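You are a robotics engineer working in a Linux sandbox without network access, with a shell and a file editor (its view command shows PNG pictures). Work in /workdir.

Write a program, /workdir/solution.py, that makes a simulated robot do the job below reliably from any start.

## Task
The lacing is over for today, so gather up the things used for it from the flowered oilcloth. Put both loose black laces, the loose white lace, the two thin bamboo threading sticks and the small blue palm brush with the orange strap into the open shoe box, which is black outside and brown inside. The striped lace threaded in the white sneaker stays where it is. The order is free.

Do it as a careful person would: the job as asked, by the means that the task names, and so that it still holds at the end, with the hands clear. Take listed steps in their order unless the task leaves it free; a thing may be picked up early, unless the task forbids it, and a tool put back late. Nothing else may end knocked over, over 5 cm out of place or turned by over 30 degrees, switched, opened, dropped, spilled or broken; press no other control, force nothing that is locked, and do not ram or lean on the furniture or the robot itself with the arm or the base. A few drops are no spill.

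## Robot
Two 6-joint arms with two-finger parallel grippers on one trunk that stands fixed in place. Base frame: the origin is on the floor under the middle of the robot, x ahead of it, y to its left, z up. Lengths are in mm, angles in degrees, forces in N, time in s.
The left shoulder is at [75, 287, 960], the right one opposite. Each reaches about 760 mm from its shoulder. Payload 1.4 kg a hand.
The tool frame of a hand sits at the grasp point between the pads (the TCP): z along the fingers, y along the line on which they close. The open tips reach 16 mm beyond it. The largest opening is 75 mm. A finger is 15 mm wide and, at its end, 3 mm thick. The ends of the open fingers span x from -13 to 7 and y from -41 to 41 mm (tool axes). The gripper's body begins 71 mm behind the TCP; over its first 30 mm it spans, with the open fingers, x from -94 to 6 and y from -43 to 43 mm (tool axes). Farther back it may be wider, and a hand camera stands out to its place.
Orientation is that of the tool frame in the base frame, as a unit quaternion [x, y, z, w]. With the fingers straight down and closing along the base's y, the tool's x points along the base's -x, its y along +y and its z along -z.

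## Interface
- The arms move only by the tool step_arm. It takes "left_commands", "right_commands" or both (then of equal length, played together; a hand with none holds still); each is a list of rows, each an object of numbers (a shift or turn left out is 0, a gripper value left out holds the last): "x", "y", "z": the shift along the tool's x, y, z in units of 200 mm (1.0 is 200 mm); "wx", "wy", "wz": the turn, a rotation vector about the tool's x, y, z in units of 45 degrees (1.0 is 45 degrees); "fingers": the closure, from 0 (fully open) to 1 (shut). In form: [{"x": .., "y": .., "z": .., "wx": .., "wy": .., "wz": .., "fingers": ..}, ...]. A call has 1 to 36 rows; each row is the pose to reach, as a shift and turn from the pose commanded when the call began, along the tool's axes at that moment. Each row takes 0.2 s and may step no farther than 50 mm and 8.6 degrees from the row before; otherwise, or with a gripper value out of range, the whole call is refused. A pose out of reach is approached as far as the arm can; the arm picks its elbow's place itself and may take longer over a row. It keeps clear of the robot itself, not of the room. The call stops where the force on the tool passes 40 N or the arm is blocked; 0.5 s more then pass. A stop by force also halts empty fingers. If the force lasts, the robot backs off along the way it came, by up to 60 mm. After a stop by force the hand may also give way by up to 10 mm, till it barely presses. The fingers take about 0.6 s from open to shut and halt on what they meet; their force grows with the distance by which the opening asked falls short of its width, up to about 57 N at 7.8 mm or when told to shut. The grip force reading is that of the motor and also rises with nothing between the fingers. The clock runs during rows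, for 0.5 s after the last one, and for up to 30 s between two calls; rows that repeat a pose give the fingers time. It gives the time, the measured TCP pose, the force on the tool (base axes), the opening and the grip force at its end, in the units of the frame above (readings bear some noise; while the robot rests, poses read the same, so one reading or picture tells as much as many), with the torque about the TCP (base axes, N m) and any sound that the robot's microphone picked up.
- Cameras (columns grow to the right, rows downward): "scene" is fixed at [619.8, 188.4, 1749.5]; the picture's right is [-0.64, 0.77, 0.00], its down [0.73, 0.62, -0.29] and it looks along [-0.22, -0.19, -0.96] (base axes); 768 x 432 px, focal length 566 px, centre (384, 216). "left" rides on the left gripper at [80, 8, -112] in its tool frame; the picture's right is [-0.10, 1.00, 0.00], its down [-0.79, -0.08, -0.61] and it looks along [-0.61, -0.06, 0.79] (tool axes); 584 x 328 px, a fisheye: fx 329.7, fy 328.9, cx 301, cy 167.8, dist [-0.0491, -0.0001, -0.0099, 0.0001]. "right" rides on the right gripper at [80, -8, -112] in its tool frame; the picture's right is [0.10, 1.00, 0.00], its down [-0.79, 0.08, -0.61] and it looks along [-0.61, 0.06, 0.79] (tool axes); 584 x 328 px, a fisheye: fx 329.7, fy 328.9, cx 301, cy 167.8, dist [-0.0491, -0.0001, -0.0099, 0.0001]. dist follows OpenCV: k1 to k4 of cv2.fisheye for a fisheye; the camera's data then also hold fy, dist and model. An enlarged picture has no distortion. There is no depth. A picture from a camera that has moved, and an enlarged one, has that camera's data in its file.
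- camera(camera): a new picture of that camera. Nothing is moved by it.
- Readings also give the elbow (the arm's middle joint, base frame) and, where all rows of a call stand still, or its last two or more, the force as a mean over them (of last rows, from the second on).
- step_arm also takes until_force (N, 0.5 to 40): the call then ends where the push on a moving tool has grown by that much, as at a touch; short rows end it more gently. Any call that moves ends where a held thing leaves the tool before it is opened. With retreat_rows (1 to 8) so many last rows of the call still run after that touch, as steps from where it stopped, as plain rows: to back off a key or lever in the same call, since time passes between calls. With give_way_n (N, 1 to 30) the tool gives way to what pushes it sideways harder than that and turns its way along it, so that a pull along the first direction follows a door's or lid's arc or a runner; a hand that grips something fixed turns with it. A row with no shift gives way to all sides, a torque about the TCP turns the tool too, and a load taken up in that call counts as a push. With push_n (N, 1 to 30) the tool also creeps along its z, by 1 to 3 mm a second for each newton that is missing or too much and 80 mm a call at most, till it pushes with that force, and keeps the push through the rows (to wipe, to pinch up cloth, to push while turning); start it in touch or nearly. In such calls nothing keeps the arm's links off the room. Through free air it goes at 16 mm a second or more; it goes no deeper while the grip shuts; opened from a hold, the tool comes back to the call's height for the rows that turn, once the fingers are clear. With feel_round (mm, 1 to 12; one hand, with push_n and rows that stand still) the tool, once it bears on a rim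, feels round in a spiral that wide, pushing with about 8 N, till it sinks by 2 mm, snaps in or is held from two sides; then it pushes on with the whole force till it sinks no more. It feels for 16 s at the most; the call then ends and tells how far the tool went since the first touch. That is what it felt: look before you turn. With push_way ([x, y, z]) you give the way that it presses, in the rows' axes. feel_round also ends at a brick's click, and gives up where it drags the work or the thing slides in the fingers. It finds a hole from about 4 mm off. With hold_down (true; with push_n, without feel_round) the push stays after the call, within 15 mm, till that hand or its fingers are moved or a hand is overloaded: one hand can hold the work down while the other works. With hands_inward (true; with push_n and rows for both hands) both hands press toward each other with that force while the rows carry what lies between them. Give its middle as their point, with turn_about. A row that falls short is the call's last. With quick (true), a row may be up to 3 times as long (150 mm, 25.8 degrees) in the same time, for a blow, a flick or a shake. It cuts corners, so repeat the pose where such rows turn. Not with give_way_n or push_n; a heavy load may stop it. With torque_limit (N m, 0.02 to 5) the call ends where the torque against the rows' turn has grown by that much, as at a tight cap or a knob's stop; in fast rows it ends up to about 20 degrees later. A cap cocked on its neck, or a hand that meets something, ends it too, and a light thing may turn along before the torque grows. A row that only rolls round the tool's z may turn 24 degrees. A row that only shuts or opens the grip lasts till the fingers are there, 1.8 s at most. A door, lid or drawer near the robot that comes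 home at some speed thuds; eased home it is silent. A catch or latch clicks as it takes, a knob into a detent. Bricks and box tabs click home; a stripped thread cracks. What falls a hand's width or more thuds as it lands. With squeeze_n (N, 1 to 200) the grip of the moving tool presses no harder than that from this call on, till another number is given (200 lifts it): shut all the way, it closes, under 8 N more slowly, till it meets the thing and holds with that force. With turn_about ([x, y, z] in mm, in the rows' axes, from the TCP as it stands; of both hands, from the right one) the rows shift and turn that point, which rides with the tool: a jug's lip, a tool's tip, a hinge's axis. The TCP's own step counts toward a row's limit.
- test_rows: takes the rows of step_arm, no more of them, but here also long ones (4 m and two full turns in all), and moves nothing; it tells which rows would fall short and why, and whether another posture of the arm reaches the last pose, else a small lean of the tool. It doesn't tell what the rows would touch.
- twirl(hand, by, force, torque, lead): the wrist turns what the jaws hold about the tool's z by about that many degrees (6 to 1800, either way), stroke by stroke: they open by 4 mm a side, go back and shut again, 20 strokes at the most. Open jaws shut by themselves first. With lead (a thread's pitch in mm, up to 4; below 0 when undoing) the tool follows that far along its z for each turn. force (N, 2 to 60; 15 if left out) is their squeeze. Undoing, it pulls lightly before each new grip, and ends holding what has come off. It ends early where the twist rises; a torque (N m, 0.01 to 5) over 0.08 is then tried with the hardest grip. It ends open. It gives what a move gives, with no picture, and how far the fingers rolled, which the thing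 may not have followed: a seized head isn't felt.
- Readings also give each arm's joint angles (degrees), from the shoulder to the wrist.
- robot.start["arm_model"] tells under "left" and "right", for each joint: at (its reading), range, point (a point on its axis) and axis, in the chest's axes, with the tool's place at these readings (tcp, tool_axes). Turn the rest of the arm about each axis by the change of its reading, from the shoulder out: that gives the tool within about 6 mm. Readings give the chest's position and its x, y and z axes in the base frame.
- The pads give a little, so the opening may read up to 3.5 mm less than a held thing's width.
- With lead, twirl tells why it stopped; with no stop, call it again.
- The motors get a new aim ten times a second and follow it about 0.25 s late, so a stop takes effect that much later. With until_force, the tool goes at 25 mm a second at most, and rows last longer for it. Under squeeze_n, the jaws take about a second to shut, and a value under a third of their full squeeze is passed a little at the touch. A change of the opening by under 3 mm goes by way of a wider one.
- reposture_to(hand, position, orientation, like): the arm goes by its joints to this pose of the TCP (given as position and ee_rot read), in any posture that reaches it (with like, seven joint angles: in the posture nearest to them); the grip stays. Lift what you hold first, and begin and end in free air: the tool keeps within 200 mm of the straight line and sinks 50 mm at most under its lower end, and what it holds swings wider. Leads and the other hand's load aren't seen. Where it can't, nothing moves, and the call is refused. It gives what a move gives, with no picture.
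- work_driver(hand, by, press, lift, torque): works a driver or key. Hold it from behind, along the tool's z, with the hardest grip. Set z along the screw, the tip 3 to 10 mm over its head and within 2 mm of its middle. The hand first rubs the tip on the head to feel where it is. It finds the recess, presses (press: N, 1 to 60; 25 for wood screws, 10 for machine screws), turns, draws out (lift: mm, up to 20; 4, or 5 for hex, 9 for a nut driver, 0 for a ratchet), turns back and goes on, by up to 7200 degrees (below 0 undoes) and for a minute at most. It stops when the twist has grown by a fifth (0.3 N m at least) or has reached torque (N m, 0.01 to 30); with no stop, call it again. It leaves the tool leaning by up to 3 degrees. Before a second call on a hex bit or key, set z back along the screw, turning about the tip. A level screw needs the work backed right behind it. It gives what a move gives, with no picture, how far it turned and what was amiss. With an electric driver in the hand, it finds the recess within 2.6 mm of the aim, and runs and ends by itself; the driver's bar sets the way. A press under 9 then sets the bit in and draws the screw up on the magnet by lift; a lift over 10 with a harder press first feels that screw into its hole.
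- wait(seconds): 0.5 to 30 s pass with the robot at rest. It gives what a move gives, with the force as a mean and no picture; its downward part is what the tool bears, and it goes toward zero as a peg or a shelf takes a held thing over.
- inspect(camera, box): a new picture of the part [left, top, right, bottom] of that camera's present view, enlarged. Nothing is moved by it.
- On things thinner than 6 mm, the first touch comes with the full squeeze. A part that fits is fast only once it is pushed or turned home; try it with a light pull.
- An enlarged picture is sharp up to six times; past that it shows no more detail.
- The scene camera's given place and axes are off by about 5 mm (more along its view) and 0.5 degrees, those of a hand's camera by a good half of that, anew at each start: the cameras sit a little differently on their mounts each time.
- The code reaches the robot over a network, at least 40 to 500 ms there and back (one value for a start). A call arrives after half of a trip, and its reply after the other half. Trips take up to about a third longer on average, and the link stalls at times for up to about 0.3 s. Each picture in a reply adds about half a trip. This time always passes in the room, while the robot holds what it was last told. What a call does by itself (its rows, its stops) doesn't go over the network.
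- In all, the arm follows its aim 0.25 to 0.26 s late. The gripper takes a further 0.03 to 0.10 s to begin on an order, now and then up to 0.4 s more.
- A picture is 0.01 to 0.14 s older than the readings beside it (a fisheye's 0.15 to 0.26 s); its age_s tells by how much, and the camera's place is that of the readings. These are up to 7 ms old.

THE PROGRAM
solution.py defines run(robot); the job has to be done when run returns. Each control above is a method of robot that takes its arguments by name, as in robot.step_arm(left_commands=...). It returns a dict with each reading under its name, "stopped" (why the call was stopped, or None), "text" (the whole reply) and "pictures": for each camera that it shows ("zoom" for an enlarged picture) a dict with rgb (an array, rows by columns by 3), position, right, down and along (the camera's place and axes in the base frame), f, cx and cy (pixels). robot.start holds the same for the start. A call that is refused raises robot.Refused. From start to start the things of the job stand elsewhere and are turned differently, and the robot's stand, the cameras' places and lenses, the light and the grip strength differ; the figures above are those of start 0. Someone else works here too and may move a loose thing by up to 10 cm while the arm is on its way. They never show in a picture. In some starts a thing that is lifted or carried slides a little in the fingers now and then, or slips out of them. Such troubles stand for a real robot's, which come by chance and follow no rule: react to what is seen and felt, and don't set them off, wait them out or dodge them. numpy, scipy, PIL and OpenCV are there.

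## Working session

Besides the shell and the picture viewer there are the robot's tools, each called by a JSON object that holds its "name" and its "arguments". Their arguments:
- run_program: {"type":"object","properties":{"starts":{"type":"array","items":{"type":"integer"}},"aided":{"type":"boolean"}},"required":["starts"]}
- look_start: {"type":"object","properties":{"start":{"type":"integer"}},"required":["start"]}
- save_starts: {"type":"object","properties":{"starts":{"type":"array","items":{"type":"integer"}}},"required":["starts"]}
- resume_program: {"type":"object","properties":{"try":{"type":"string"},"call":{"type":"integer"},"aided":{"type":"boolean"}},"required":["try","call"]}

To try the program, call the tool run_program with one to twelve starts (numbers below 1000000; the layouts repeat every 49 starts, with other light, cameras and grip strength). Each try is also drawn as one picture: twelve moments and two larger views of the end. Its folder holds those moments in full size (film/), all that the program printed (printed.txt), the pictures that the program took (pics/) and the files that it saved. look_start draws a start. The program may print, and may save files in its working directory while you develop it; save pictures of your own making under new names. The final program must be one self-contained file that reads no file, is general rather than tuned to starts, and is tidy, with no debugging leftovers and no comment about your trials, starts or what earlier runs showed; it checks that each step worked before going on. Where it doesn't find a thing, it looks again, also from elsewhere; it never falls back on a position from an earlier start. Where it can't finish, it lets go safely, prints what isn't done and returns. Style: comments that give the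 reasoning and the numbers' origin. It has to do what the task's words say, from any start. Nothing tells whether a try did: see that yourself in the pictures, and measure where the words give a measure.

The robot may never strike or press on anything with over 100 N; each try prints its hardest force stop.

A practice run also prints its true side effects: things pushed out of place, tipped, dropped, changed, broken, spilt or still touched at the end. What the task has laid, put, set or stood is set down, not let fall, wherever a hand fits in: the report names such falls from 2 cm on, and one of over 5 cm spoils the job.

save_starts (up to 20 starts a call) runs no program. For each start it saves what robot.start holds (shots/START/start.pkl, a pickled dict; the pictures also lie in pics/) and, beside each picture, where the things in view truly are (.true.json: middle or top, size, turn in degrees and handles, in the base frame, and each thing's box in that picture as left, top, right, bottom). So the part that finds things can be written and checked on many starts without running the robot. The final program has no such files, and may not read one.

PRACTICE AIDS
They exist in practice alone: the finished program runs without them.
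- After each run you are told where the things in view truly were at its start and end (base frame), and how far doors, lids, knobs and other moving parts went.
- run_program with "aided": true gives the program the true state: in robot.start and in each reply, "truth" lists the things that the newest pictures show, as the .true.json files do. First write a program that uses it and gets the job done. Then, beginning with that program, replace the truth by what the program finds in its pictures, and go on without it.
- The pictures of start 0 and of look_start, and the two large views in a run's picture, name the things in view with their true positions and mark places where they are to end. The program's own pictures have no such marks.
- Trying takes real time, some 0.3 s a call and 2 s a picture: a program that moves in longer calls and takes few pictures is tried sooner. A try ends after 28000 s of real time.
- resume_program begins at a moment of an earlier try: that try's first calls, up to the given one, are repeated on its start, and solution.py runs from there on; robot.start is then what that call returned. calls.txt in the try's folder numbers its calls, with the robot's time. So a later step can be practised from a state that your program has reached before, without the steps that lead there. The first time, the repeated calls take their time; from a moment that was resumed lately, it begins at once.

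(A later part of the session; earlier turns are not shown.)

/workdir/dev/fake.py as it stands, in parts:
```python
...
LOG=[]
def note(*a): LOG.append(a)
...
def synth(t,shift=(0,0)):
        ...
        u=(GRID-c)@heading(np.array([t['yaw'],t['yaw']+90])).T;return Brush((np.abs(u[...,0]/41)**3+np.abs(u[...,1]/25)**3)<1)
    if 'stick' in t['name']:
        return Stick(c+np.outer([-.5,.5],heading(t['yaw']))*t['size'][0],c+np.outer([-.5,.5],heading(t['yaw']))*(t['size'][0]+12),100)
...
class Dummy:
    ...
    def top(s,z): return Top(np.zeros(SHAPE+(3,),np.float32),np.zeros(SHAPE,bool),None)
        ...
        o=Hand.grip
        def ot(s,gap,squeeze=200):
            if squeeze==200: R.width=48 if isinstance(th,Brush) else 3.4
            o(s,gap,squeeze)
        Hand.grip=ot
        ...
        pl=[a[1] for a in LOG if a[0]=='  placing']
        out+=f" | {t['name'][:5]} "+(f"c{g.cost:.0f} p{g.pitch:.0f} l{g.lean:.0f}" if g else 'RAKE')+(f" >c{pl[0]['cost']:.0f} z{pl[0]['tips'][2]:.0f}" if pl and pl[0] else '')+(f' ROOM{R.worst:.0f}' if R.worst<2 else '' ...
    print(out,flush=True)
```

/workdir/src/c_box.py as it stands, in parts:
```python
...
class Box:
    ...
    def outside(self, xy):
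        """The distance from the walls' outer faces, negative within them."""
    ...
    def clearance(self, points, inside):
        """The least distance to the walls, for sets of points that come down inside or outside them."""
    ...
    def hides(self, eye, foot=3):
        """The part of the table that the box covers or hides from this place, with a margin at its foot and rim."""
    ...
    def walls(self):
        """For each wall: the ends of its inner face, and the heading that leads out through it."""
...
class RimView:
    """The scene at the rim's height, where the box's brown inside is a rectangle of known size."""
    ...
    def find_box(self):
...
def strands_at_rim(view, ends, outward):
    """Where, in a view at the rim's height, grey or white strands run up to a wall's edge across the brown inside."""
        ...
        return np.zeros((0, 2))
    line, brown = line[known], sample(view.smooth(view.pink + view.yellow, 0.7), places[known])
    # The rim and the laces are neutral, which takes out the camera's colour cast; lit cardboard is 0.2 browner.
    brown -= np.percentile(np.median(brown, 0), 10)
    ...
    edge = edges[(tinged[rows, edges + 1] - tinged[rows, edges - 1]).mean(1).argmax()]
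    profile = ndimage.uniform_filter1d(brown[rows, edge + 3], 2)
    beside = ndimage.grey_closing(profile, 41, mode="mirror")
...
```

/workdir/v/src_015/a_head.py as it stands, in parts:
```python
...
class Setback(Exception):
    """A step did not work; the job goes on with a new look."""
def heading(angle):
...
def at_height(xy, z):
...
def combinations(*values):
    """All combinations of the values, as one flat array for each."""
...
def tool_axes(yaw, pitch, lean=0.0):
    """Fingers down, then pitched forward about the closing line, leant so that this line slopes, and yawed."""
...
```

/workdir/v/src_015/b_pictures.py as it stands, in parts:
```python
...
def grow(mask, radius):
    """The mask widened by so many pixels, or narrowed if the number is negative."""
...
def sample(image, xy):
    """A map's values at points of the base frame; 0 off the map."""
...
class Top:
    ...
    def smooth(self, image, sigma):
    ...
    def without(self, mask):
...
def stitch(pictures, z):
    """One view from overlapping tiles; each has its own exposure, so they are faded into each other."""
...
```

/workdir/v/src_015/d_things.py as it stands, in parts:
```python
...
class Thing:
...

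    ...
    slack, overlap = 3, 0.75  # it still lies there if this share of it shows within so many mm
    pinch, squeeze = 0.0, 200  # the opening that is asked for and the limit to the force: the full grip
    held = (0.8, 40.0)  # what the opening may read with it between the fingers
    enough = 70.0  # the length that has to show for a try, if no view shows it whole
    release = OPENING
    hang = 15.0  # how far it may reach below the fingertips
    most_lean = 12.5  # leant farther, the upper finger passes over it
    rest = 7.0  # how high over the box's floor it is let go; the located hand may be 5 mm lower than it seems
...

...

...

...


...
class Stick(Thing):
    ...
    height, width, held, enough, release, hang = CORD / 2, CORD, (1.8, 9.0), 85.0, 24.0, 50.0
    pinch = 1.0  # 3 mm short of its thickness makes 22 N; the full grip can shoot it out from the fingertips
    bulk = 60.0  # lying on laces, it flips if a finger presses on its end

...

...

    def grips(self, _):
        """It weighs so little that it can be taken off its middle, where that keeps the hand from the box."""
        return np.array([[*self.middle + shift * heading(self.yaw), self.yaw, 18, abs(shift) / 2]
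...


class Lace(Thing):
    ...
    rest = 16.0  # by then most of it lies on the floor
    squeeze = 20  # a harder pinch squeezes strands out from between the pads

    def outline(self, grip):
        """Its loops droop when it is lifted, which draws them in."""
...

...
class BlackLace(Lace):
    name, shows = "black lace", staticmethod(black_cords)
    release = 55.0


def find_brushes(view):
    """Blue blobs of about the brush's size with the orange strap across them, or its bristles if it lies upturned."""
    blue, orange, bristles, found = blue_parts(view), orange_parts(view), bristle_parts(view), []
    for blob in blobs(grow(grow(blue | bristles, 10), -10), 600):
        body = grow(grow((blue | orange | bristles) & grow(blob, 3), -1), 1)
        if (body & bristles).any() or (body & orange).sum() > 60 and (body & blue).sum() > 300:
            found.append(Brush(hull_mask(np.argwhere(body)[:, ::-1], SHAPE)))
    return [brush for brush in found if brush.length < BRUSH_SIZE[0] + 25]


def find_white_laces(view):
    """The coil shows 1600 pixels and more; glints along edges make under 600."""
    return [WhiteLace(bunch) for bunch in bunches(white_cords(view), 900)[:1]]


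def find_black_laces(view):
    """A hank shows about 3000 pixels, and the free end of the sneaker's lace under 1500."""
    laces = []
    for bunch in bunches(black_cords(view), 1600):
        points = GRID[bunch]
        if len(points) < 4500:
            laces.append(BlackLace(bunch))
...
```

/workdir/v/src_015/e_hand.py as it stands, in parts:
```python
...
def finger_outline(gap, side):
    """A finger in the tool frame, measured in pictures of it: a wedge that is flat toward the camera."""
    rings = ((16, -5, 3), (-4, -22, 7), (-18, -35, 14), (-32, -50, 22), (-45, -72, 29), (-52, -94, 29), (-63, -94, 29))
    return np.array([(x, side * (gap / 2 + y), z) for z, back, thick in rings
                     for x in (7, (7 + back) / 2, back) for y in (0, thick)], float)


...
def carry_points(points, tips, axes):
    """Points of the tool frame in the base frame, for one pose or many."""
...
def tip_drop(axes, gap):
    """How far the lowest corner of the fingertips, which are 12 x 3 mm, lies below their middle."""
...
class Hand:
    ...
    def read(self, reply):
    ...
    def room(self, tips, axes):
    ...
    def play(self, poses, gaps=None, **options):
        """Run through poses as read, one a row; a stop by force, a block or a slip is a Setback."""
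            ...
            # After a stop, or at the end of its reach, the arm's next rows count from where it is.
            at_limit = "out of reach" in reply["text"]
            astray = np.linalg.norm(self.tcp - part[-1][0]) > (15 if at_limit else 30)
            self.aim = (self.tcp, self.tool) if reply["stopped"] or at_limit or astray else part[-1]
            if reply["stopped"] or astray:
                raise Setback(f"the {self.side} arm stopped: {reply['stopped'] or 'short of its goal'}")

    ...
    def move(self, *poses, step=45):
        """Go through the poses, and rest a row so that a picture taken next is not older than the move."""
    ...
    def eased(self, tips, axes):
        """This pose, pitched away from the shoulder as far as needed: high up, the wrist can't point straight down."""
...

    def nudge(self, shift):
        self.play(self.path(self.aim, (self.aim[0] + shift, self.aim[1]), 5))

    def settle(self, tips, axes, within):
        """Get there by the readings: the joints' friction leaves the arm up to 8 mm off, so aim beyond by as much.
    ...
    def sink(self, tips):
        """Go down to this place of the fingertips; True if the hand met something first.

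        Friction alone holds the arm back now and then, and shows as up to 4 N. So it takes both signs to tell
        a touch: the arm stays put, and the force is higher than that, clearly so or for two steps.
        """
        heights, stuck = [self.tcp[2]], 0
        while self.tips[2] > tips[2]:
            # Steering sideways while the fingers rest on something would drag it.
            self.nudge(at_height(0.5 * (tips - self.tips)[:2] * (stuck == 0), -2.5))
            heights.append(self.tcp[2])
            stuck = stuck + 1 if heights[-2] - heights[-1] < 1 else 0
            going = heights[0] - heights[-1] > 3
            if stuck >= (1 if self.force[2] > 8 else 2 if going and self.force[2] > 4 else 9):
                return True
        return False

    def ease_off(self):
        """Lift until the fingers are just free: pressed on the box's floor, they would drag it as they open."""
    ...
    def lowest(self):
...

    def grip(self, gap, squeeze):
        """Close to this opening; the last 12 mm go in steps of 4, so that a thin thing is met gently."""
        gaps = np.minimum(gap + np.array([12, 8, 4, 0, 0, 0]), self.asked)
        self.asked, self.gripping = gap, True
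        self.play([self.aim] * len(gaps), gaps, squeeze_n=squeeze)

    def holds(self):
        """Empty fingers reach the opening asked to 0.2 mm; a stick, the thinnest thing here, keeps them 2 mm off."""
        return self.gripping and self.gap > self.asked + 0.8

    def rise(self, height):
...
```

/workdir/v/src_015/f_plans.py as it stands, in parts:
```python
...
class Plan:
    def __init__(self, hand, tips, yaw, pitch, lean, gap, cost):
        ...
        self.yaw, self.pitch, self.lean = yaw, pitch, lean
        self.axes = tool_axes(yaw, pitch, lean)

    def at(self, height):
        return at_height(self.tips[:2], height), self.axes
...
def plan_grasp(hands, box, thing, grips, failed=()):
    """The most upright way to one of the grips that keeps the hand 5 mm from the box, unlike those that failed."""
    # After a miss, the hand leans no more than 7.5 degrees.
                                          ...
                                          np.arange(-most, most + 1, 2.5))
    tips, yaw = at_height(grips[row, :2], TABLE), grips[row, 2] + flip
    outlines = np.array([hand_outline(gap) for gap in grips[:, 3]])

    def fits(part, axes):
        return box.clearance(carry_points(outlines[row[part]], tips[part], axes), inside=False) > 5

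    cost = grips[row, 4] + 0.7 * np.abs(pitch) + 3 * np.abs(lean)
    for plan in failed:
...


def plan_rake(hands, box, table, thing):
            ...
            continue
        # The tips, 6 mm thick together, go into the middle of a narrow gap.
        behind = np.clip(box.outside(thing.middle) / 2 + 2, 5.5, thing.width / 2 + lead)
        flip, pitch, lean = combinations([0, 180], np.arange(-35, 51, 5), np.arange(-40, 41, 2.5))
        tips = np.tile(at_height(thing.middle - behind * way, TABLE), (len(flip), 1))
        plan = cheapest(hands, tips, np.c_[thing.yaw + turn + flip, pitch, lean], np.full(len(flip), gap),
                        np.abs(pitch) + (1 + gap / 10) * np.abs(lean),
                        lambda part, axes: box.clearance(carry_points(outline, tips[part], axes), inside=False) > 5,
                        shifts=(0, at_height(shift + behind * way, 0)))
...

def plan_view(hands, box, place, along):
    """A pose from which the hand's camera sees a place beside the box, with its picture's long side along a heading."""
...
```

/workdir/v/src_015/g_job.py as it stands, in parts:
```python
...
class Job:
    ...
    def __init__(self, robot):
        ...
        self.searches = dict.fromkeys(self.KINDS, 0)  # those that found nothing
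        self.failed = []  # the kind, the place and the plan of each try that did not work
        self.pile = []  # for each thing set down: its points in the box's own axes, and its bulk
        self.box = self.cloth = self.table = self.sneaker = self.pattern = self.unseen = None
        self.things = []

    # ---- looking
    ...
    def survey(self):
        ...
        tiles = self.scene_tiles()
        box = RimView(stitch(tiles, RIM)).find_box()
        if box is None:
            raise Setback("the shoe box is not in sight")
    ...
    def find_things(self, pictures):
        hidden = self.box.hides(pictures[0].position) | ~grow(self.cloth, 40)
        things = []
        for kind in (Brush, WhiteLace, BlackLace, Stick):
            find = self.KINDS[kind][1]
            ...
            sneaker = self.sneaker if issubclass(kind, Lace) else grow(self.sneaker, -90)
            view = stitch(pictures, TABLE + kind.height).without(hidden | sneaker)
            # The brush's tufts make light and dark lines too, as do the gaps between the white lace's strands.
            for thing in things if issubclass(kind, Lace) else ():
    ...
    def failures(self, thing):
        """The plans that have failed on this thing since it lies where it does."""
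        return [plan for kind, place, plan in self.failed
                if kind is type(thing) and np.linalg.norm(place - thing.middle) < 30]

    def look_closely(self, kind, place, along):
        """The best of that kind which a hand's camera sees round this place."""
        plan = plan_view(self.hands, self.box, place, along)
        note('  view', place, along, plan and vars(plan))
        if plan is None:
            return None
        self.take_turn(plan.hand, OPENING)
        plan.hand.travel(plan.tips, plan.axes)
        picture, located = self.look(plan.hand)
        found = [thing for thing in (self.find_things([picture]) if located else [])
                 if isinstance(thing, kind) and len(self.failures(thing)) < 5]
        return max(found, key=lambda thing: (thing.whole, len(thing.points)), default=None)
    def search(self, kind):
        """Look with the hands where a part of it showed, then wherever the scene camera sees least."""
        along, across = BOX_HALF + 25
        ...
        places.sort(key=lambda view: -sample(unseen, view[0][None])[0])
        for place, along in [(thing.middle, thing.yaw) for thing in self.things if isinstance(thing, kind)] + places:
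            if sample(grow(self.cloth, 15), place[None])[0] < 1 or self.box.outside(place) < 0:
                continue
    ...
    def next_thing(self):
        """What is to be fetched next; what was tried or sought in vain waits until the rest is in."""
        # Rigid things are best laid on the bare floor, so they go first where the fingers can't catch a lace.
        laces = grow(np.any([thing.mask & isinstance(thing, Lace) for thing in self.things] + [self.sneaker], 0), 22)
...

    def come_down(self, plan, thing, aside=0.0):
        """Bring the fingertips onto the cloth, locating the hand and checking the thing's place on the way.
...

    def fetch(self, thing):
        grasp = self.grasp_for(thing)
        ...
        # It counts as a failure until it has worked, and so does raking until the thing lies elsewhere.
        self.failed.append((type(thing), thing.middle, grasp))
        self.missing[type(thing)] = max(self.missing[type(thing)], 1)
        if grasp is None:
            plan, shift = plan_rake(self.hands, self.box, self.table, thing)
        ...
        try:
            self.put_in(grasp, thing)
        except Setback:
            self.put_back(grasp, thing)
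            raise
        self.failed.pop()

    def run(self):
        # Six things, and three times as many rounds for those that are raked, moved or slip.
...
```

```bash
cd /workdir && python3 - <<'E'
def sub(f,a,b,n=1):
    s=open(f).read();assert s.count(a)>=1,(f,a);s=s.replace(a,b) if n==0 else s.replace(a,b,n);open(f,'w').write(s)
c='src/c_box.py'
s=open(c).read();i=s.index('    profile = ndimage.uniform_filter1d(brown[rows')
s=s[:i]+'''    brown, light = (ndimage.uniform_filter1d(strip[rows, edge + 3], 2) for strip in (brown, light))
    brown_beside, light_beside = (ndimage.grey_closing(profile, 41, mode="mirror") for profile in (brown, light))
    note('   rim', round(outward), edge[[0, -1]], round(float((brown / np.maximum(brown_beside, 0.1)).min()), 2))
    # Overexposed cardboard loses its colour, but then a black strand is much darker.
    return line[np.where(brown_beside > 0.12, brown < 0.45 * brown_beside, light < light_beside - 0.6)]
'''
s=s.replace('''    line, brown = line[known], sample(view.smooth(view.pink + view.yellow, 0.7), places[known])
''','''    line = line[known]
    brown, light = (sample(view.smooth(image, 0.7), places[known]) for image in (view.pink + view.yellow, view.light))
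''')
open(c,'w').write(s)

d='src/d_things.py'
sub(d,'''    pinch, squeeze = 0.0, 200  # the opening that is asked for and the limit to the force: the full grip
''','''    floor, margin = TABLE, 5.0  # the height of the fingertips at the grasp, and the hand's least distance to the box
    squeeze, press = 200, 0.0  # the full grip; and how much lower the hand aims while the fingers close
''')
sub(d,'''    hang = 15.0  # how far it may reach below the fingertips
''','''    hang, trail = 15.0, 0.0  # how far it may reach below the fingertips; and how far a loose strand may
''')
sub(d,'''    pinch = 1.0  # 3 mm short of its thickness makes 22 N; the full grip can shoot it out from the fingertips
''','''    squeeze = 20  # the full grip can shoot it out from the fingertips
''')
sub(d,'''    squeeze = 20  # a harder pinch squeezes strands out from between the pads
''','''    squeeze = 20  # a harder pinch squeezes strands out from between the pads
    press = 4.0  # a slightly tilted hand has to follow the cloth as it closes, or it loses the lowest strand
''')
sub(d,'''    release = 55.0

''','''    release = 55.0
    trail = 400.0  # a strand that escapes the pinch frees a whole turn of the hank


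class Tail(Lace):
    """A strand that hangs over the rim. It is pinched just outside the wall, where it is still at the rim's height."""

    name, release, trail = "lace over the rim", 55.0, BlackLace.trail
    floor, margin, press, most_lean = RIM - 12, 1.5, 0.0, 5.0

    def __init__(self, place, outward):
        super().__init__(np.linalg.norm(GRID - place, axis=2) < 40)
        self.outward = outward

    def lies_in(self, view):
        return True

    def grips(self, _):
        """The fingers close along the wall, as near to it as they fit; a slanting strand may need a shifted try."""
        return np.array([[*self.middle + out * heading(self.outward) + shift * heading(self.outward + 90),
                          self.outward, OPENING, 2 * out + abs(shift) / 2]
                         for out in np.arange(10, 25, 2) for shift in (-22, 0, 22)])

''')
h='src/e_hand.py'
sub(h,'''    rings = ((16, -5, 3), (-4, -22, 7), (-18, -35, 14), (-32, -50, 22), (-45, -72, 29), (-52, -94, 29), (-63, -94, 29))
''','''    rings = [(z, -5 - 0.85 * (16 - z), 3 + 0.2 * (16 - z)) for z in range(16, -5, -4)]
    rings += [(-18, -35, 14), (-32, -50, 22), (-45, -72, 29), (-52, -94, 29), (-63, -94, 29)]
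''')
sub(h,'''            at_limit = "out of reach" in reply["text"]
            astray = np.linalg.norm(self.tcp - part[-1][0]) > (15 if at_limit else 30)
            self.aim = (self.tcp, self.tool) if reply["stopped"] or at_limit or astray else part[-1]
            if reply["stopped"] or astray:
''','''            at_limit = "out of reach" in reply["text"]
            self.aim = (self.tcp, self.tool) if reply["stopped"] or at_limit else part[-1]
            if reply["stopped"] or np.linalg.norm(self.tcp - part[-1][0]) > (15 if at_limit else 35):
''')
sub(h,'''    def nudge(self, shift):''','''    def highest(self, place, axes, height):
        """The eased pose over this place at that height, or as near below it as the arm reaches."""
        poses = [self.eased(at_height(place, z), axes) for z in np.arange(height, CLEAR, -20)]
        return next((pose for pose in poses if self.room(*pose) > 3), poses[-1])

    def nudge(self, shift):''')
sub(h,'''        a touch: the arm stays put, and the force is higher than that, clearly so or for two steps.
        """
        heights, stuck = [self.tcp[2]], 0
        while self.tips[2] > tips[2]:
            # Steering sideways while the fingers rest on something would drag it.
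            self.nudge(at_height(0.5 * (tips - self.tips)[:2] * (stuck == 0), -2.5))
            heights.append(self.tcp[2])
            stuck = stuck + 1 if heights[-2] - heights[-1] < 1 else 0
            going = heights[0] - heights[-1] > 3
            if stuck >= (1 if self.force[2] > 8 else 2 if going and self.force[2] > 4 else 9):
                return True
        return False
''','''        a touch: the arm stays put, and the force is higher than that, clearly so or for two steps. A tilted
        hand gives way at the wrist with little force, but falls behind by more than friction's 12 mm.
        """
        start, stuck, lag = self.tcp[2], 0, 0.0
        while self.tips[2] > tips[2]:
            before, going = self.tcp[2], self.tcp[2] < start - 3
            # Steering sideways while the fingers rest on something would drag it.
            self.nudge(at_height(0.5 * (tips - self.tips)[:2] * (stuck == 0 and lag < 5), -2.5))
            stuck = stuck + 1 if before - self.tcp[2] < 1 else 0
            lag = max(lag + 2.5 - (before - self.tcp[2]), 0) * going
            if lag > 14 or stuck >= (1 if self.force[2] > 8 else 2 if going and self.force[2] > 4 else 9):
                return True
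        return False
''')
sub(h,'''    def grip(self, gap, squeeze):
        """Close to this opening; the last 12 mm go in steps of 4, so that a thin thing is met gently."""
        gaps = np.minimum(gap + np.array([12, 8, 4, 0, 0, 0]), self.asked)
        self.asked, self.gripping = gap, True
        self.play([self.aim] * len(gaps), gaps, squeeze_n=squeeze)

    def holds(self):
        """Empty fingers reach the opening asked to 0.2 mm; a stick, the thinnest thing here, keeps them 2 mm off."""
        return self.gripping and self.gap > self.asked + 0.8
''','''    def grip(self, squeeze, press=0.0):
        """Shut the fingers; the last 12 mm go in steps, so that a thin thing is met gently."""
        gaps = np.minimum([12, 8, 4, 0, 0], self.asked)
        self.asked, self.gripping = 0.0, True
        self.play([(self.aim[0] - press * UP, self.aim[1])] * len(gaps), gaps, squeeze_n=squeeze)

    def holds(self):
        """Shut on nothing, the opening reads 0; on a stick or a single strand it reads over 2."""
        return self.gripping and self.gap > 0.8
''')
p='src/f_plans.py'
sub(p,'keeps the hand 5 mm from the box','keeps the hand from the box')
sub(p,"tips, yaw = at_height(grips[row, :2], TABLE), grips[row, 2] + flip","tips, yaw = at_height(grips[row, :2], thing.floor), grips[row, 2] + flip")
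sub(p,"tips[part], axes), inside=False) > 5\n\n    cost = grips","tips[part], axes), inside=False) > thing.margin\n\n    cost = grips")
sub(p,'''        # The tips, 6 mm thick together, go into the middle of a narrow gap.
        behind = np.clip(box.outside(thing.middle) / 2 + 2, 5.5, thing.width / 2 + lead)
        flip, pitch, lean = combinations([0, 180], np.arange(-35, 51, 5), np.arange(-40, 41, 2.5))
        tips = np.tile(at_height(thing.middle - behind * way, TABLE), (len(flip), 1))
''','''        # The tips are 6 mm thick together, and may be 5 mm off. Where the gap is too narrow for that,
        # they nudge the box aside by the rest.
        behind = thing.width / 2 + np.clip(box.outside(thing.middle) - thing.width / 2 - 5, 10, lead)
        place = thing.middle - behind * way
        nudge = at_height(max(5 - box.outside(place), 0) * way, 0)
        flip, pitch, lean = combinations([0, 180], np.arange(-35, 51, 5), np.arange(-40, 41, 2.5))
        tips = np.tile(at_height(place, TABLE), (len(flip), 1))
''')
sub(p,"lambda part, axes: box.clearance(carry_points(outline, tips[part], axes), inside=False) > 5,","lambda part, axes: box.clearance(carry_points(outline, tips[part] + nudge, axes), False) > 5,")
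s=open(p).read();i=s.index('def plan_view')
s=s[:i]+'''def plan_view(hands, point, along, sees):
    """A pose from which the hand's camera looks at a point, with its picture's long side along a heading.

    `sees` tells for places of the camera whether the box leaves the point in sight from there.
    """
    angles = np.c_[tuple(combinations(np.arange(0, 360, 15), np.arange(-30, 46, 5), np.arange(-20, 21, 10)))]
    axes = tool_axes(*angles.T)
    sight = axes @ [-0.39, 0, 0.92]  # the middle of what the camera sees in front of the fingertips
    eye = point - (340 if point[2] < RIM else 270) * sight
    tips = eye + axes @ (TIP - CAMERA)
    cost = np.degrees(np.arccos(-sight[:, 2])) + 15 * np.abs(heading(angles[:, 0] - along)[:, 0])
    cost[~sees(eye[:, :2]) | (tips[:, 2] < TRAVEL) | (sight[:, 2] > -0.7)] = np.inf
    return cheapest(hands, tips, angles, np.full(len(cost), OPENING), cost)
'''
open(p,'w').write(s)

j='src/g_job.py'
sub(j,"self.pattern = self.unseen = None","self.pattern = self.unseen = self.rim = None")
sub(j,'''        box = RimView(stitch(tiles, RIM)).find_box()
''','''        self.rim = stitch(tiles, RIM)
        box = RimView(self.rim).find_box()
''')
sub(j,'''        hidden = self.box.hides(pictures[0].position) | ~grow(self.cloth, 40)
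        things = []
''','''        things = []
''')
sub(j,'''            view = stitch(pictures, TABLE + kind.height).without(hidden | sneaker)
''','''            # A stick may lie right at a wall's foot, so a strip of the wall stays in view for it.
            hidden = self.box.hides(pictures[0].position, -7 if kind is Stick else 3) | ~grow(self.cloth, 40)
            view = stitch(pictures, TABLE + kind.height).without(hidden | sneaker)
''')
sub(j,'''    def look_closely(self, kind, place, along):
        """The best of that kind which a hand's camera sees round this place."""
        plan = plan_view(self.hands, self.box, place, along)
        note('  view', place, along, plan and vars(plan))
        if plan is None:
            return None
        self.take_turn(plan.hand, OPENING)
        plan.hand.travel(plan.tips, plan.axes)
        picture, located = self.look(plan.hand)
        found = [thing for thing in (self.find_things([picture]) if located else [])
''','''    def view(self, point, along, sees):
        """A located picture of this point from a hand, if there is a way to get one."""
        plan = plan_view(self.hands, point, along, sees)
        note('  view', point, along, plan and vars(plan))
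        if plan is None:
            return None
        self.take_turn(plan.hand, OPENING)
        plan.hand.travel(plan.tips, plan.axes)
        picture, located = self.look(plan.hand)
        return picture if located else None

    def find_tails(self):
        """The strands that hang over the rim."""
        tails = []
        for ends, outward in self.box.walls():
            places = strands_at_rim(self.rim, ends, outward)
            # Unless 10 mm of the wall's inner face show, strands on the floor seem to reach its edge too.
            face = (ends[0] - self.rim.eye[:2]) @ heading(outward) * (RIM - TABLE) / (self.rim.eye[2] - RIM)
            if len(places) and face < 10:
                picture = self.view(at_height((places[0] + places[-1]) / 2, RIM), outward + 90,
                                    lambda eye: (ends[0] - eye) @ heading(outward) > 90)
                if picture:
                    places = strands_at_rim(picture.top(RIM), ends, outward)
            for group in np.split(places, np.nonzero(np.linalg.norm(np.diff(places, axis=0), axis=1) > 10)[0] + 1):
                if len(group) > 1:
                    tails.append(Tail(group.mean(0), outward))
        note('  tails', [t.middle for t in tails])
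        return tails

    def look_closely(self, kind, place, along):
        """The best of that kind which a hand's camera sees round this place."""
        # The line of sight must pass the rim, a third of the way up, no nearer to the box than its foot is.
        least = np.clip(self.box.outside(place), 30, 60)
        picture = self.view(at_height(place, TABLE), along, lambda eye: self.box.outside((2 * place + eye) / 3) > least)
        found = [thing for thing in (self.find_things([picture]) if picture else [])
''')
sub(j,'''        for place, along in [(thing.middle, thing.yaw) for thing in self.things if isinstance(thing, kind)] + places:
''','''        clues = [thing for thing in self.things + [tried for tried, _ in self.failed[-1:]] if isinstance(thing, kind)]
        for place, along in [(thing.middle, thing.yaw) for thing in clues] + places:
''')
sub(j,"where a part of it showed, then","where a part of it shows or where it was last, then")
sub(j,"# the kind, the place and the plan of each try that did not work","# the thing and the plan of each try that did not work")
sub(j,'''        return [plan for kind, place, plan in self.failed
                if kind is type(thing) and np.linalg.norm(place - thing.middle) < 30]''','''        return [plan for tried, plan in self.failed
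                if type(tried) is type(thing) and np.linalg.norm(tried.middle - thing.middle) < 30]''')
sub(j,'''        self.failed.append((type(thing), thing.middle, grasp))
        self.missing[type(thing)] = max(self.missing[type(thing)], 1)
''','''        self.failed.append((thing, grasp))
        self.missing[type(thing)] = max(self.missing[type(thing)], 1)
''')
sub(j,'''        # Rigid things are best laid on the bare floor,''','''        # A strand over the rim is fetched before anything is laid on its lace. Sticks and the brush can't shift it.
        if self.rim_in_doubt:
            tails = self.find_tails()
            self.missing[Tail], self.rim_in_doubt = len(tails), False
            for tail in tails:
                if len(self.failures(tail)) < 3:
                    return tail
        # Rigid things are best laid on the bare floor,''')
sub(j,"        self.things = []\n","        self.things, self.rim_in_doubt = [], False\n")
sub(j,"        self.failed.append((thing, grasp))\n","        self.failed.append((thing, grasp))\n        self.rim_in_doubt |= isinstance(thing, Lace)\n")
a=open(j).read();i=a.index('    def come_down');k=a.index('    def fetch')
a=a[:i]+'''    def approach(self, plan, thing, aside=0.0):
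        """Bring the fingertips to 16 mm over the grasp, locating the hand and checking the thing's place on the way.

        The hand keeps aside by the given shift.
        """
        hand, place = plan.hand, plan.tips[:2] + aside
        self.take_turn(hand, plan.gap)
        hand.travel(*hand.eased(at_height(place, TRAVEL), plan.axes))
        self.hover(hand, place, plan.axes)
        if self.box_has_moved():
            raise Setback("the box has been moved")
        for height in plan.floor + np.array([90, 50]):
            if height < CLEAR - 10:
                hand.settle(at_height(place, height), plan.axes, within=4)
                picture, _ = self.look(hand)
                if not thing.lies_in(picture.top(TABLE + thing.height).without(self.box.hides(picture.position))):
                    raise Setback(f"the {thing.name} has been moved")
        hand.settle(at_height(place, plan.floor + 20), plan.axes, within=4)

    def come_down(self, plan, thing, aside=0.0):
        """Bring the fingertips onto the cloth."""
        hand = plan.hand
        self.approach(plan, thing, aside)
        hand.settle(*plan.at(plan.floor + 16), within=1.5)
        # The located fingertips meet the cloth within 7 mm of its height in the map.
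        touched = hand.sink(plan.at(plan.floor - 14)[0])
        note('  down', touched, hand.tips, plan.tips, hand.lowest())
        if not touched or hand.lowest() > TABLE + 13:
            raise Setback(f"the fingers did not reach the cloth beside the {thing.name}")

    def come_alongside(self, plan, tail):
        """Bring the fingertips below the rim at 7 mm from their place, so that they can't land on it, and close in."""
        aside = 7 * heading(tail.outward)
        self.approach(plan, tail, aside)
        plan.hand.sink(at_height(plan.tips[:2] + aside, plan.floor))
        plan.hand.settle(*plan.at(plan.floor), within=1.5)
        note('  alongside', plan.hand.tips, plan.tips)

    def rake(self, plan, shift, thing):
        """Draw a thing that no hand can grip where it lies; the next survey shows how far it came."""
        hand, way = plan.hand, shift / np.linalg.norm(shift)
        # Passing the rim, the tips stay 18 mm from the wall.
        self.come_down(plan, thing, max(18 - self.box.outside(plan.tips[:2]), 0) * way)
        goal = hand.tcp[:2] + shift
        # The sliding fingers trail by 15 mm, which a second stroke makes up. Aiming lower keeps them down.
        for _ in range(2):
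            hand.nudge(at_height(goal - hand.tcp[:2], -2))
        note('  raked', hand.tips)
        hand.move((hand.tips + at_height(-4 * way, 40), hand.axes), step=15)

    def lower(self, plan, thing):
        """From above its place, lower the held thing until it is borne."""
        hand = plan.hand
        # 36 mm is above the brush, the tallest thing that may lie there.
        hand.move(plan.at(plan.tips[2] + 42), step=14)
        hand.settle(*plan.at(plan.tips[2] + 36), within=5)
        touched = hand.sink(plan.tips + thing.rest * UP)
        if touched:
            hand.ease_off()
        note('  set', touched, hand.tips, plan.tips, hand.gap)

    def let_go(self, hand, gap):
        hand.open_to(gap)
        hand.move((hand.tips + 45 * UP, hand.axes), step=12)
        hand.rise(CLEAR)

    def carry_to_box(self, grasp, thing):
        """Lift the thing until it hangs above the rim, and bring it over its place; gives the plan for that."""
        hand, height = grasp.hand, CLEAR + thing.hang
        plan = plan_placing(grasp, self.box, self.table, thing, self.pile)
        note('  placing', plan and vars(plan))
        if plan is None:
            raise Setback(f"no way was found to lower the {thing.name} into the box")
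        hand.rise(height)
        if thing.trail:
            # From high over the box's middle, a trailing strand comes down inside the walls.
            hand.move(hand.highest(self.box.centre, plan.axes, RIM + thing.trail), step=26)
            note('  top', hand.tips)
        else:
            hand.move(hand.eased(*plan.at(height)), step=22)
        self.hover(hand, plan.tips[:2], plan.axes)
        if self.box_has_moved():
            raise Setback("the box has been moved")
        return plan

    def deliver(self, grasp, thing):
        """Set the held thing down in the box. A springy lace may stay wedged between the open fingers."""
        hand = grasp.hand
        plan = self.carry_to_box(grasp, thing)
        if not hand.holds():
            raise Setback(f"the {thing.name} has slipped")
        for _ in range(3):
            self.lower(plan, thing)
            self.let_go(hand, thing.release)
            hand.grip(Lace.squeeze)
            if not hand.holds():
                self.missing[type(thing)] = max(self.missing[type(thing)] - 1, 0)
                turn = plan.yaw - grasp.yaw
                points = plan.tips[:2] + (thing.points[::20] - grasp.tips[:2]) @ heading(np.array([turn, turn + 90]))
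                self.pile.append(((points - self.box.centre) @ self.box.axes.T, thing.bulk))
                return
        raise Setback(f"the {thing.name} sticks to the fingers")

    def put_back(self, grasp, thing):
        """Lay the held thing where it lay."""
        grasp.hand.travel(*grasp.at(CLEAR), height=CLEAR + thing.hang, step=22)
        self.lower(grasp, thing)
        self.let_go(grasp.hand, grasp.gap)

    def put_down(self, grasp, thing):
        """The last resort: lower the held thing right where it is, until something bears it."""
        grasp.hand.sink(at_height(grasp.hand.tips[:2], TABLE))
        self.let_go(grasp.hand, thing.release)

    def put_in(self, grasp, thing):
        hand = grasp.hand
        if isinstance(thing, Tail):
            self.come_alongside(grasp, thing)
        else:
            self.come_down(grasp, thing)
        hand.grip(thing.squeeze, thing.press)
        if not thing.held[0] < hand.gap < thing.held[1]:
            hand.open_to(grasp.gap)
            raise Setback(f"the fingers missed the {thing.name}")
        # What is held is never let go in the air: if one way to set it down fails, the next is tried.
        for step in [self.deliver] * 3 + [self.put_back] * 2 + [self.put_down] * 2:
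            try:
                step(grasp, thing)
                return step == self.deliver
            except Setback as setback:
                if not hand.holds():
                    raise
                note('SETBACK held', setback)
        hand.open_to(thing.release)
        return False

'''+a[k:]
open(j,'w').write(a)
sub(j,'''        try:
            self.put_in(grasp, thing)
        except Setback:
            self.put_back(grasp, thing)
            raise
        self.failed.pop()
''','''        if self.put_in(grasp, thing):
            self.failed.pop()
''')
sub(j,"to 16 mm over the grasp","to 20 mm over the grasp")
sub(p,'''        self.axes = tool_axes(yaw, pitch, lean)
''','''        self.axes = tool_axes(yaw, pitch, lean)
        self.floor = tips[2] + tip_drop(self.axes, gap)  # where the tips' middle is when their lowest corner touches
''')
f='dev/fake.py'
sub(f,'''        def ot(s,gap,squeeze=200):
            if squeeze==200: R.width=48 if isinstance(th,Brush) else 3.4
            o(s,gap,squeeze)''','''        def ot(s,squeeze,press=None):
            if press is not None: R.width=48 if isinstance(th,Brush) else 3.4
            o(s,squeeze,press or 0)''')
sub(f,"    if 'stick' in t['name']:","    if 'black' in t['name']:\n        th=BlackLace((np.abs(GRID-c)<[25,70]).all(2)&(np.indices(SHAPE)[0]%10<4));return th\n    if 'stick' in t['name']:")
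sub(f,"            pl=[a","            pl=[a") if 0 else None
sub(f,"+(f' ROOM{R.worst:.0f}' if R.worst<2 else '')","+(f' ROOM{R.worst:.0f}' if R.worst<0.5 else '')+''.join(f' top{a[1][2]:.0f}' for a in LOG if a[0]=='  top')")
sub(f,"    print(out,flush=True)","""    J.missing[Tail]=0;out+=' | tails'
    for ends,o_ in J.box.walls():
        for sh in (0.03,0.5,0.97):
            th=Tail(ends[0]+sh*(ends[1]-ends[0]),o_);J.things=[];g=J.grasp_for(th);out+=' %s'%(g and round(g.cost) or '-')
        out+=' v%s,'%('+' if plan_view(J.hands,at_height(ends.mean(0),RIM),o_+90,lambda eye:(ends[0]-eye)@heading(o_)>90) else '-')
    print(out,flush=True)""")
E
cd dev; time python3 fake.py 0 3 7 11 13 16 21 34 | sed 's/bambo/st/g; s/blue /br/; s/black/bl/g' | cut -c1-300
```

```text
 0 | br c14 p-20 l0 >c56 z725 | bl c38 p0 l0 >c11 z724 top1236 | bl c38 p0 l0 >c19 z724 top1236 | st c0 p0 l0 >c28 z725 | short c13 p-10 l0 >c42 z724 | tails 34 39 31 v+, 34 24 63 v+, 72 - 72 v+, 63 24 28 v+,
 3 | br c59 p-35 l8 >c56 z727 | bl c38 p0 l0 >c11 z724 top1236 | bl c38 p0 l0 >c19 z724 top1236 | st c0 p0 l0 >c21 z723 | short RAKE | tails 24 24 31 v+, 54 57 38 v+, 24 24 24 v+, 39 39 39 v+,
 7 | br c4 p5 l0 >c17 z727 | bl c38 p0 l0 >c26 z725 top1236 | bl c38 p0 l0 >c34 z726 top1236 | st RAKE | short c21 p30 l0 >c43 z726 | tails 39 34 24 v+, 24 24 - v+, 94 - 72 v+, 52 31 28 v+,
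11 | br c82 p-30 l12 >c77 z737 | bl c38 p0 l0 >c23 z724 top1236 | bl c38 p0 l0 >c27 z726 top1236 | st c0 p0 l0 >c88 z731 | short c28 p40 l0 >c54 z727 | tails 24 24 34 v+, 35 38 41 v+, 68 98 - v+, - 28 24 v+,
13 | br c0 p0 l0 >c1 z723 | bl c38 p0 l0 >c15 z724 top1216 | bl c38 p0 l0 >c23 z724 top1216 | st RAKE | short RAKE | tails 35 31 24 v+, 28 38 28 v+, 24 24 24 v+, 38 28 38 v+,
16 | br c0 p0 l0 >c48 z728 | bl c38 p0 l0 >c46 z730 top1236 | bl c38 p0 l0 >c54 z730 top1236 | st RAKE | short RAKE | tails 24 24 56 v+, 57 - 68 v+, - 24 24 v+, 39 39 39 v+,
21 | br c4 p5 l0 >c9 z724 | bl c38 p0 l0 >c15 z724 top1236 | bl c38 p0 l0 >c23 z724 top1236 | st RAKE | short RAKE | tails 24 24 24 v+, 24 34 31 v+, 28 24 24 v+, 28 46 28 v+,
34 | br c48 p40 l2 >c33 z727 | bl c38 p0 l0 >c8 z723 top1236 | bl c38 p0 l0 >c16 z723 top1236 | st c10 p15 l0 >c68 z730 | short c40 p40 l0 >c83 z730 | tails 38 38 28 v+, 24 24 60 v+, 68 72 90 v+, 67 34 24 v+,
real	0m48.843s
user	0m46.643s
sys	0m1.145s
```

```bash
cd /workdir; wc -l src/*.py; ls dev; ls
```

```text
   70 src/a_head.py
  152 src/b_pictures.py
   96 src/c_box.py
  340 src/d_things.py
  253 src/e_hand.py
  131 src/f_plans.py
  384 src/g_job.py
 1426 total
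base.py
build.py
core.py
crop.py
data.py
ends.py
fake.py
geo.py
inbox.py
layout.py
loc0.py
mosaic.py
runpics.py
sheet.py
sinks.py
stickset.py
summ.sh
t1.py
t10.py
t11.py
t12.py
t13.py
t2.py
t3.py
t4.py
t5.py
t6.py
t7.py
t8.py
t9.py
x_collect.py
x_exp1.py
x_exp2.py
x_log.py
x_pic.py
x_pinch.py
dev
pics
runs
shots
solution.py
src
start0
v
```

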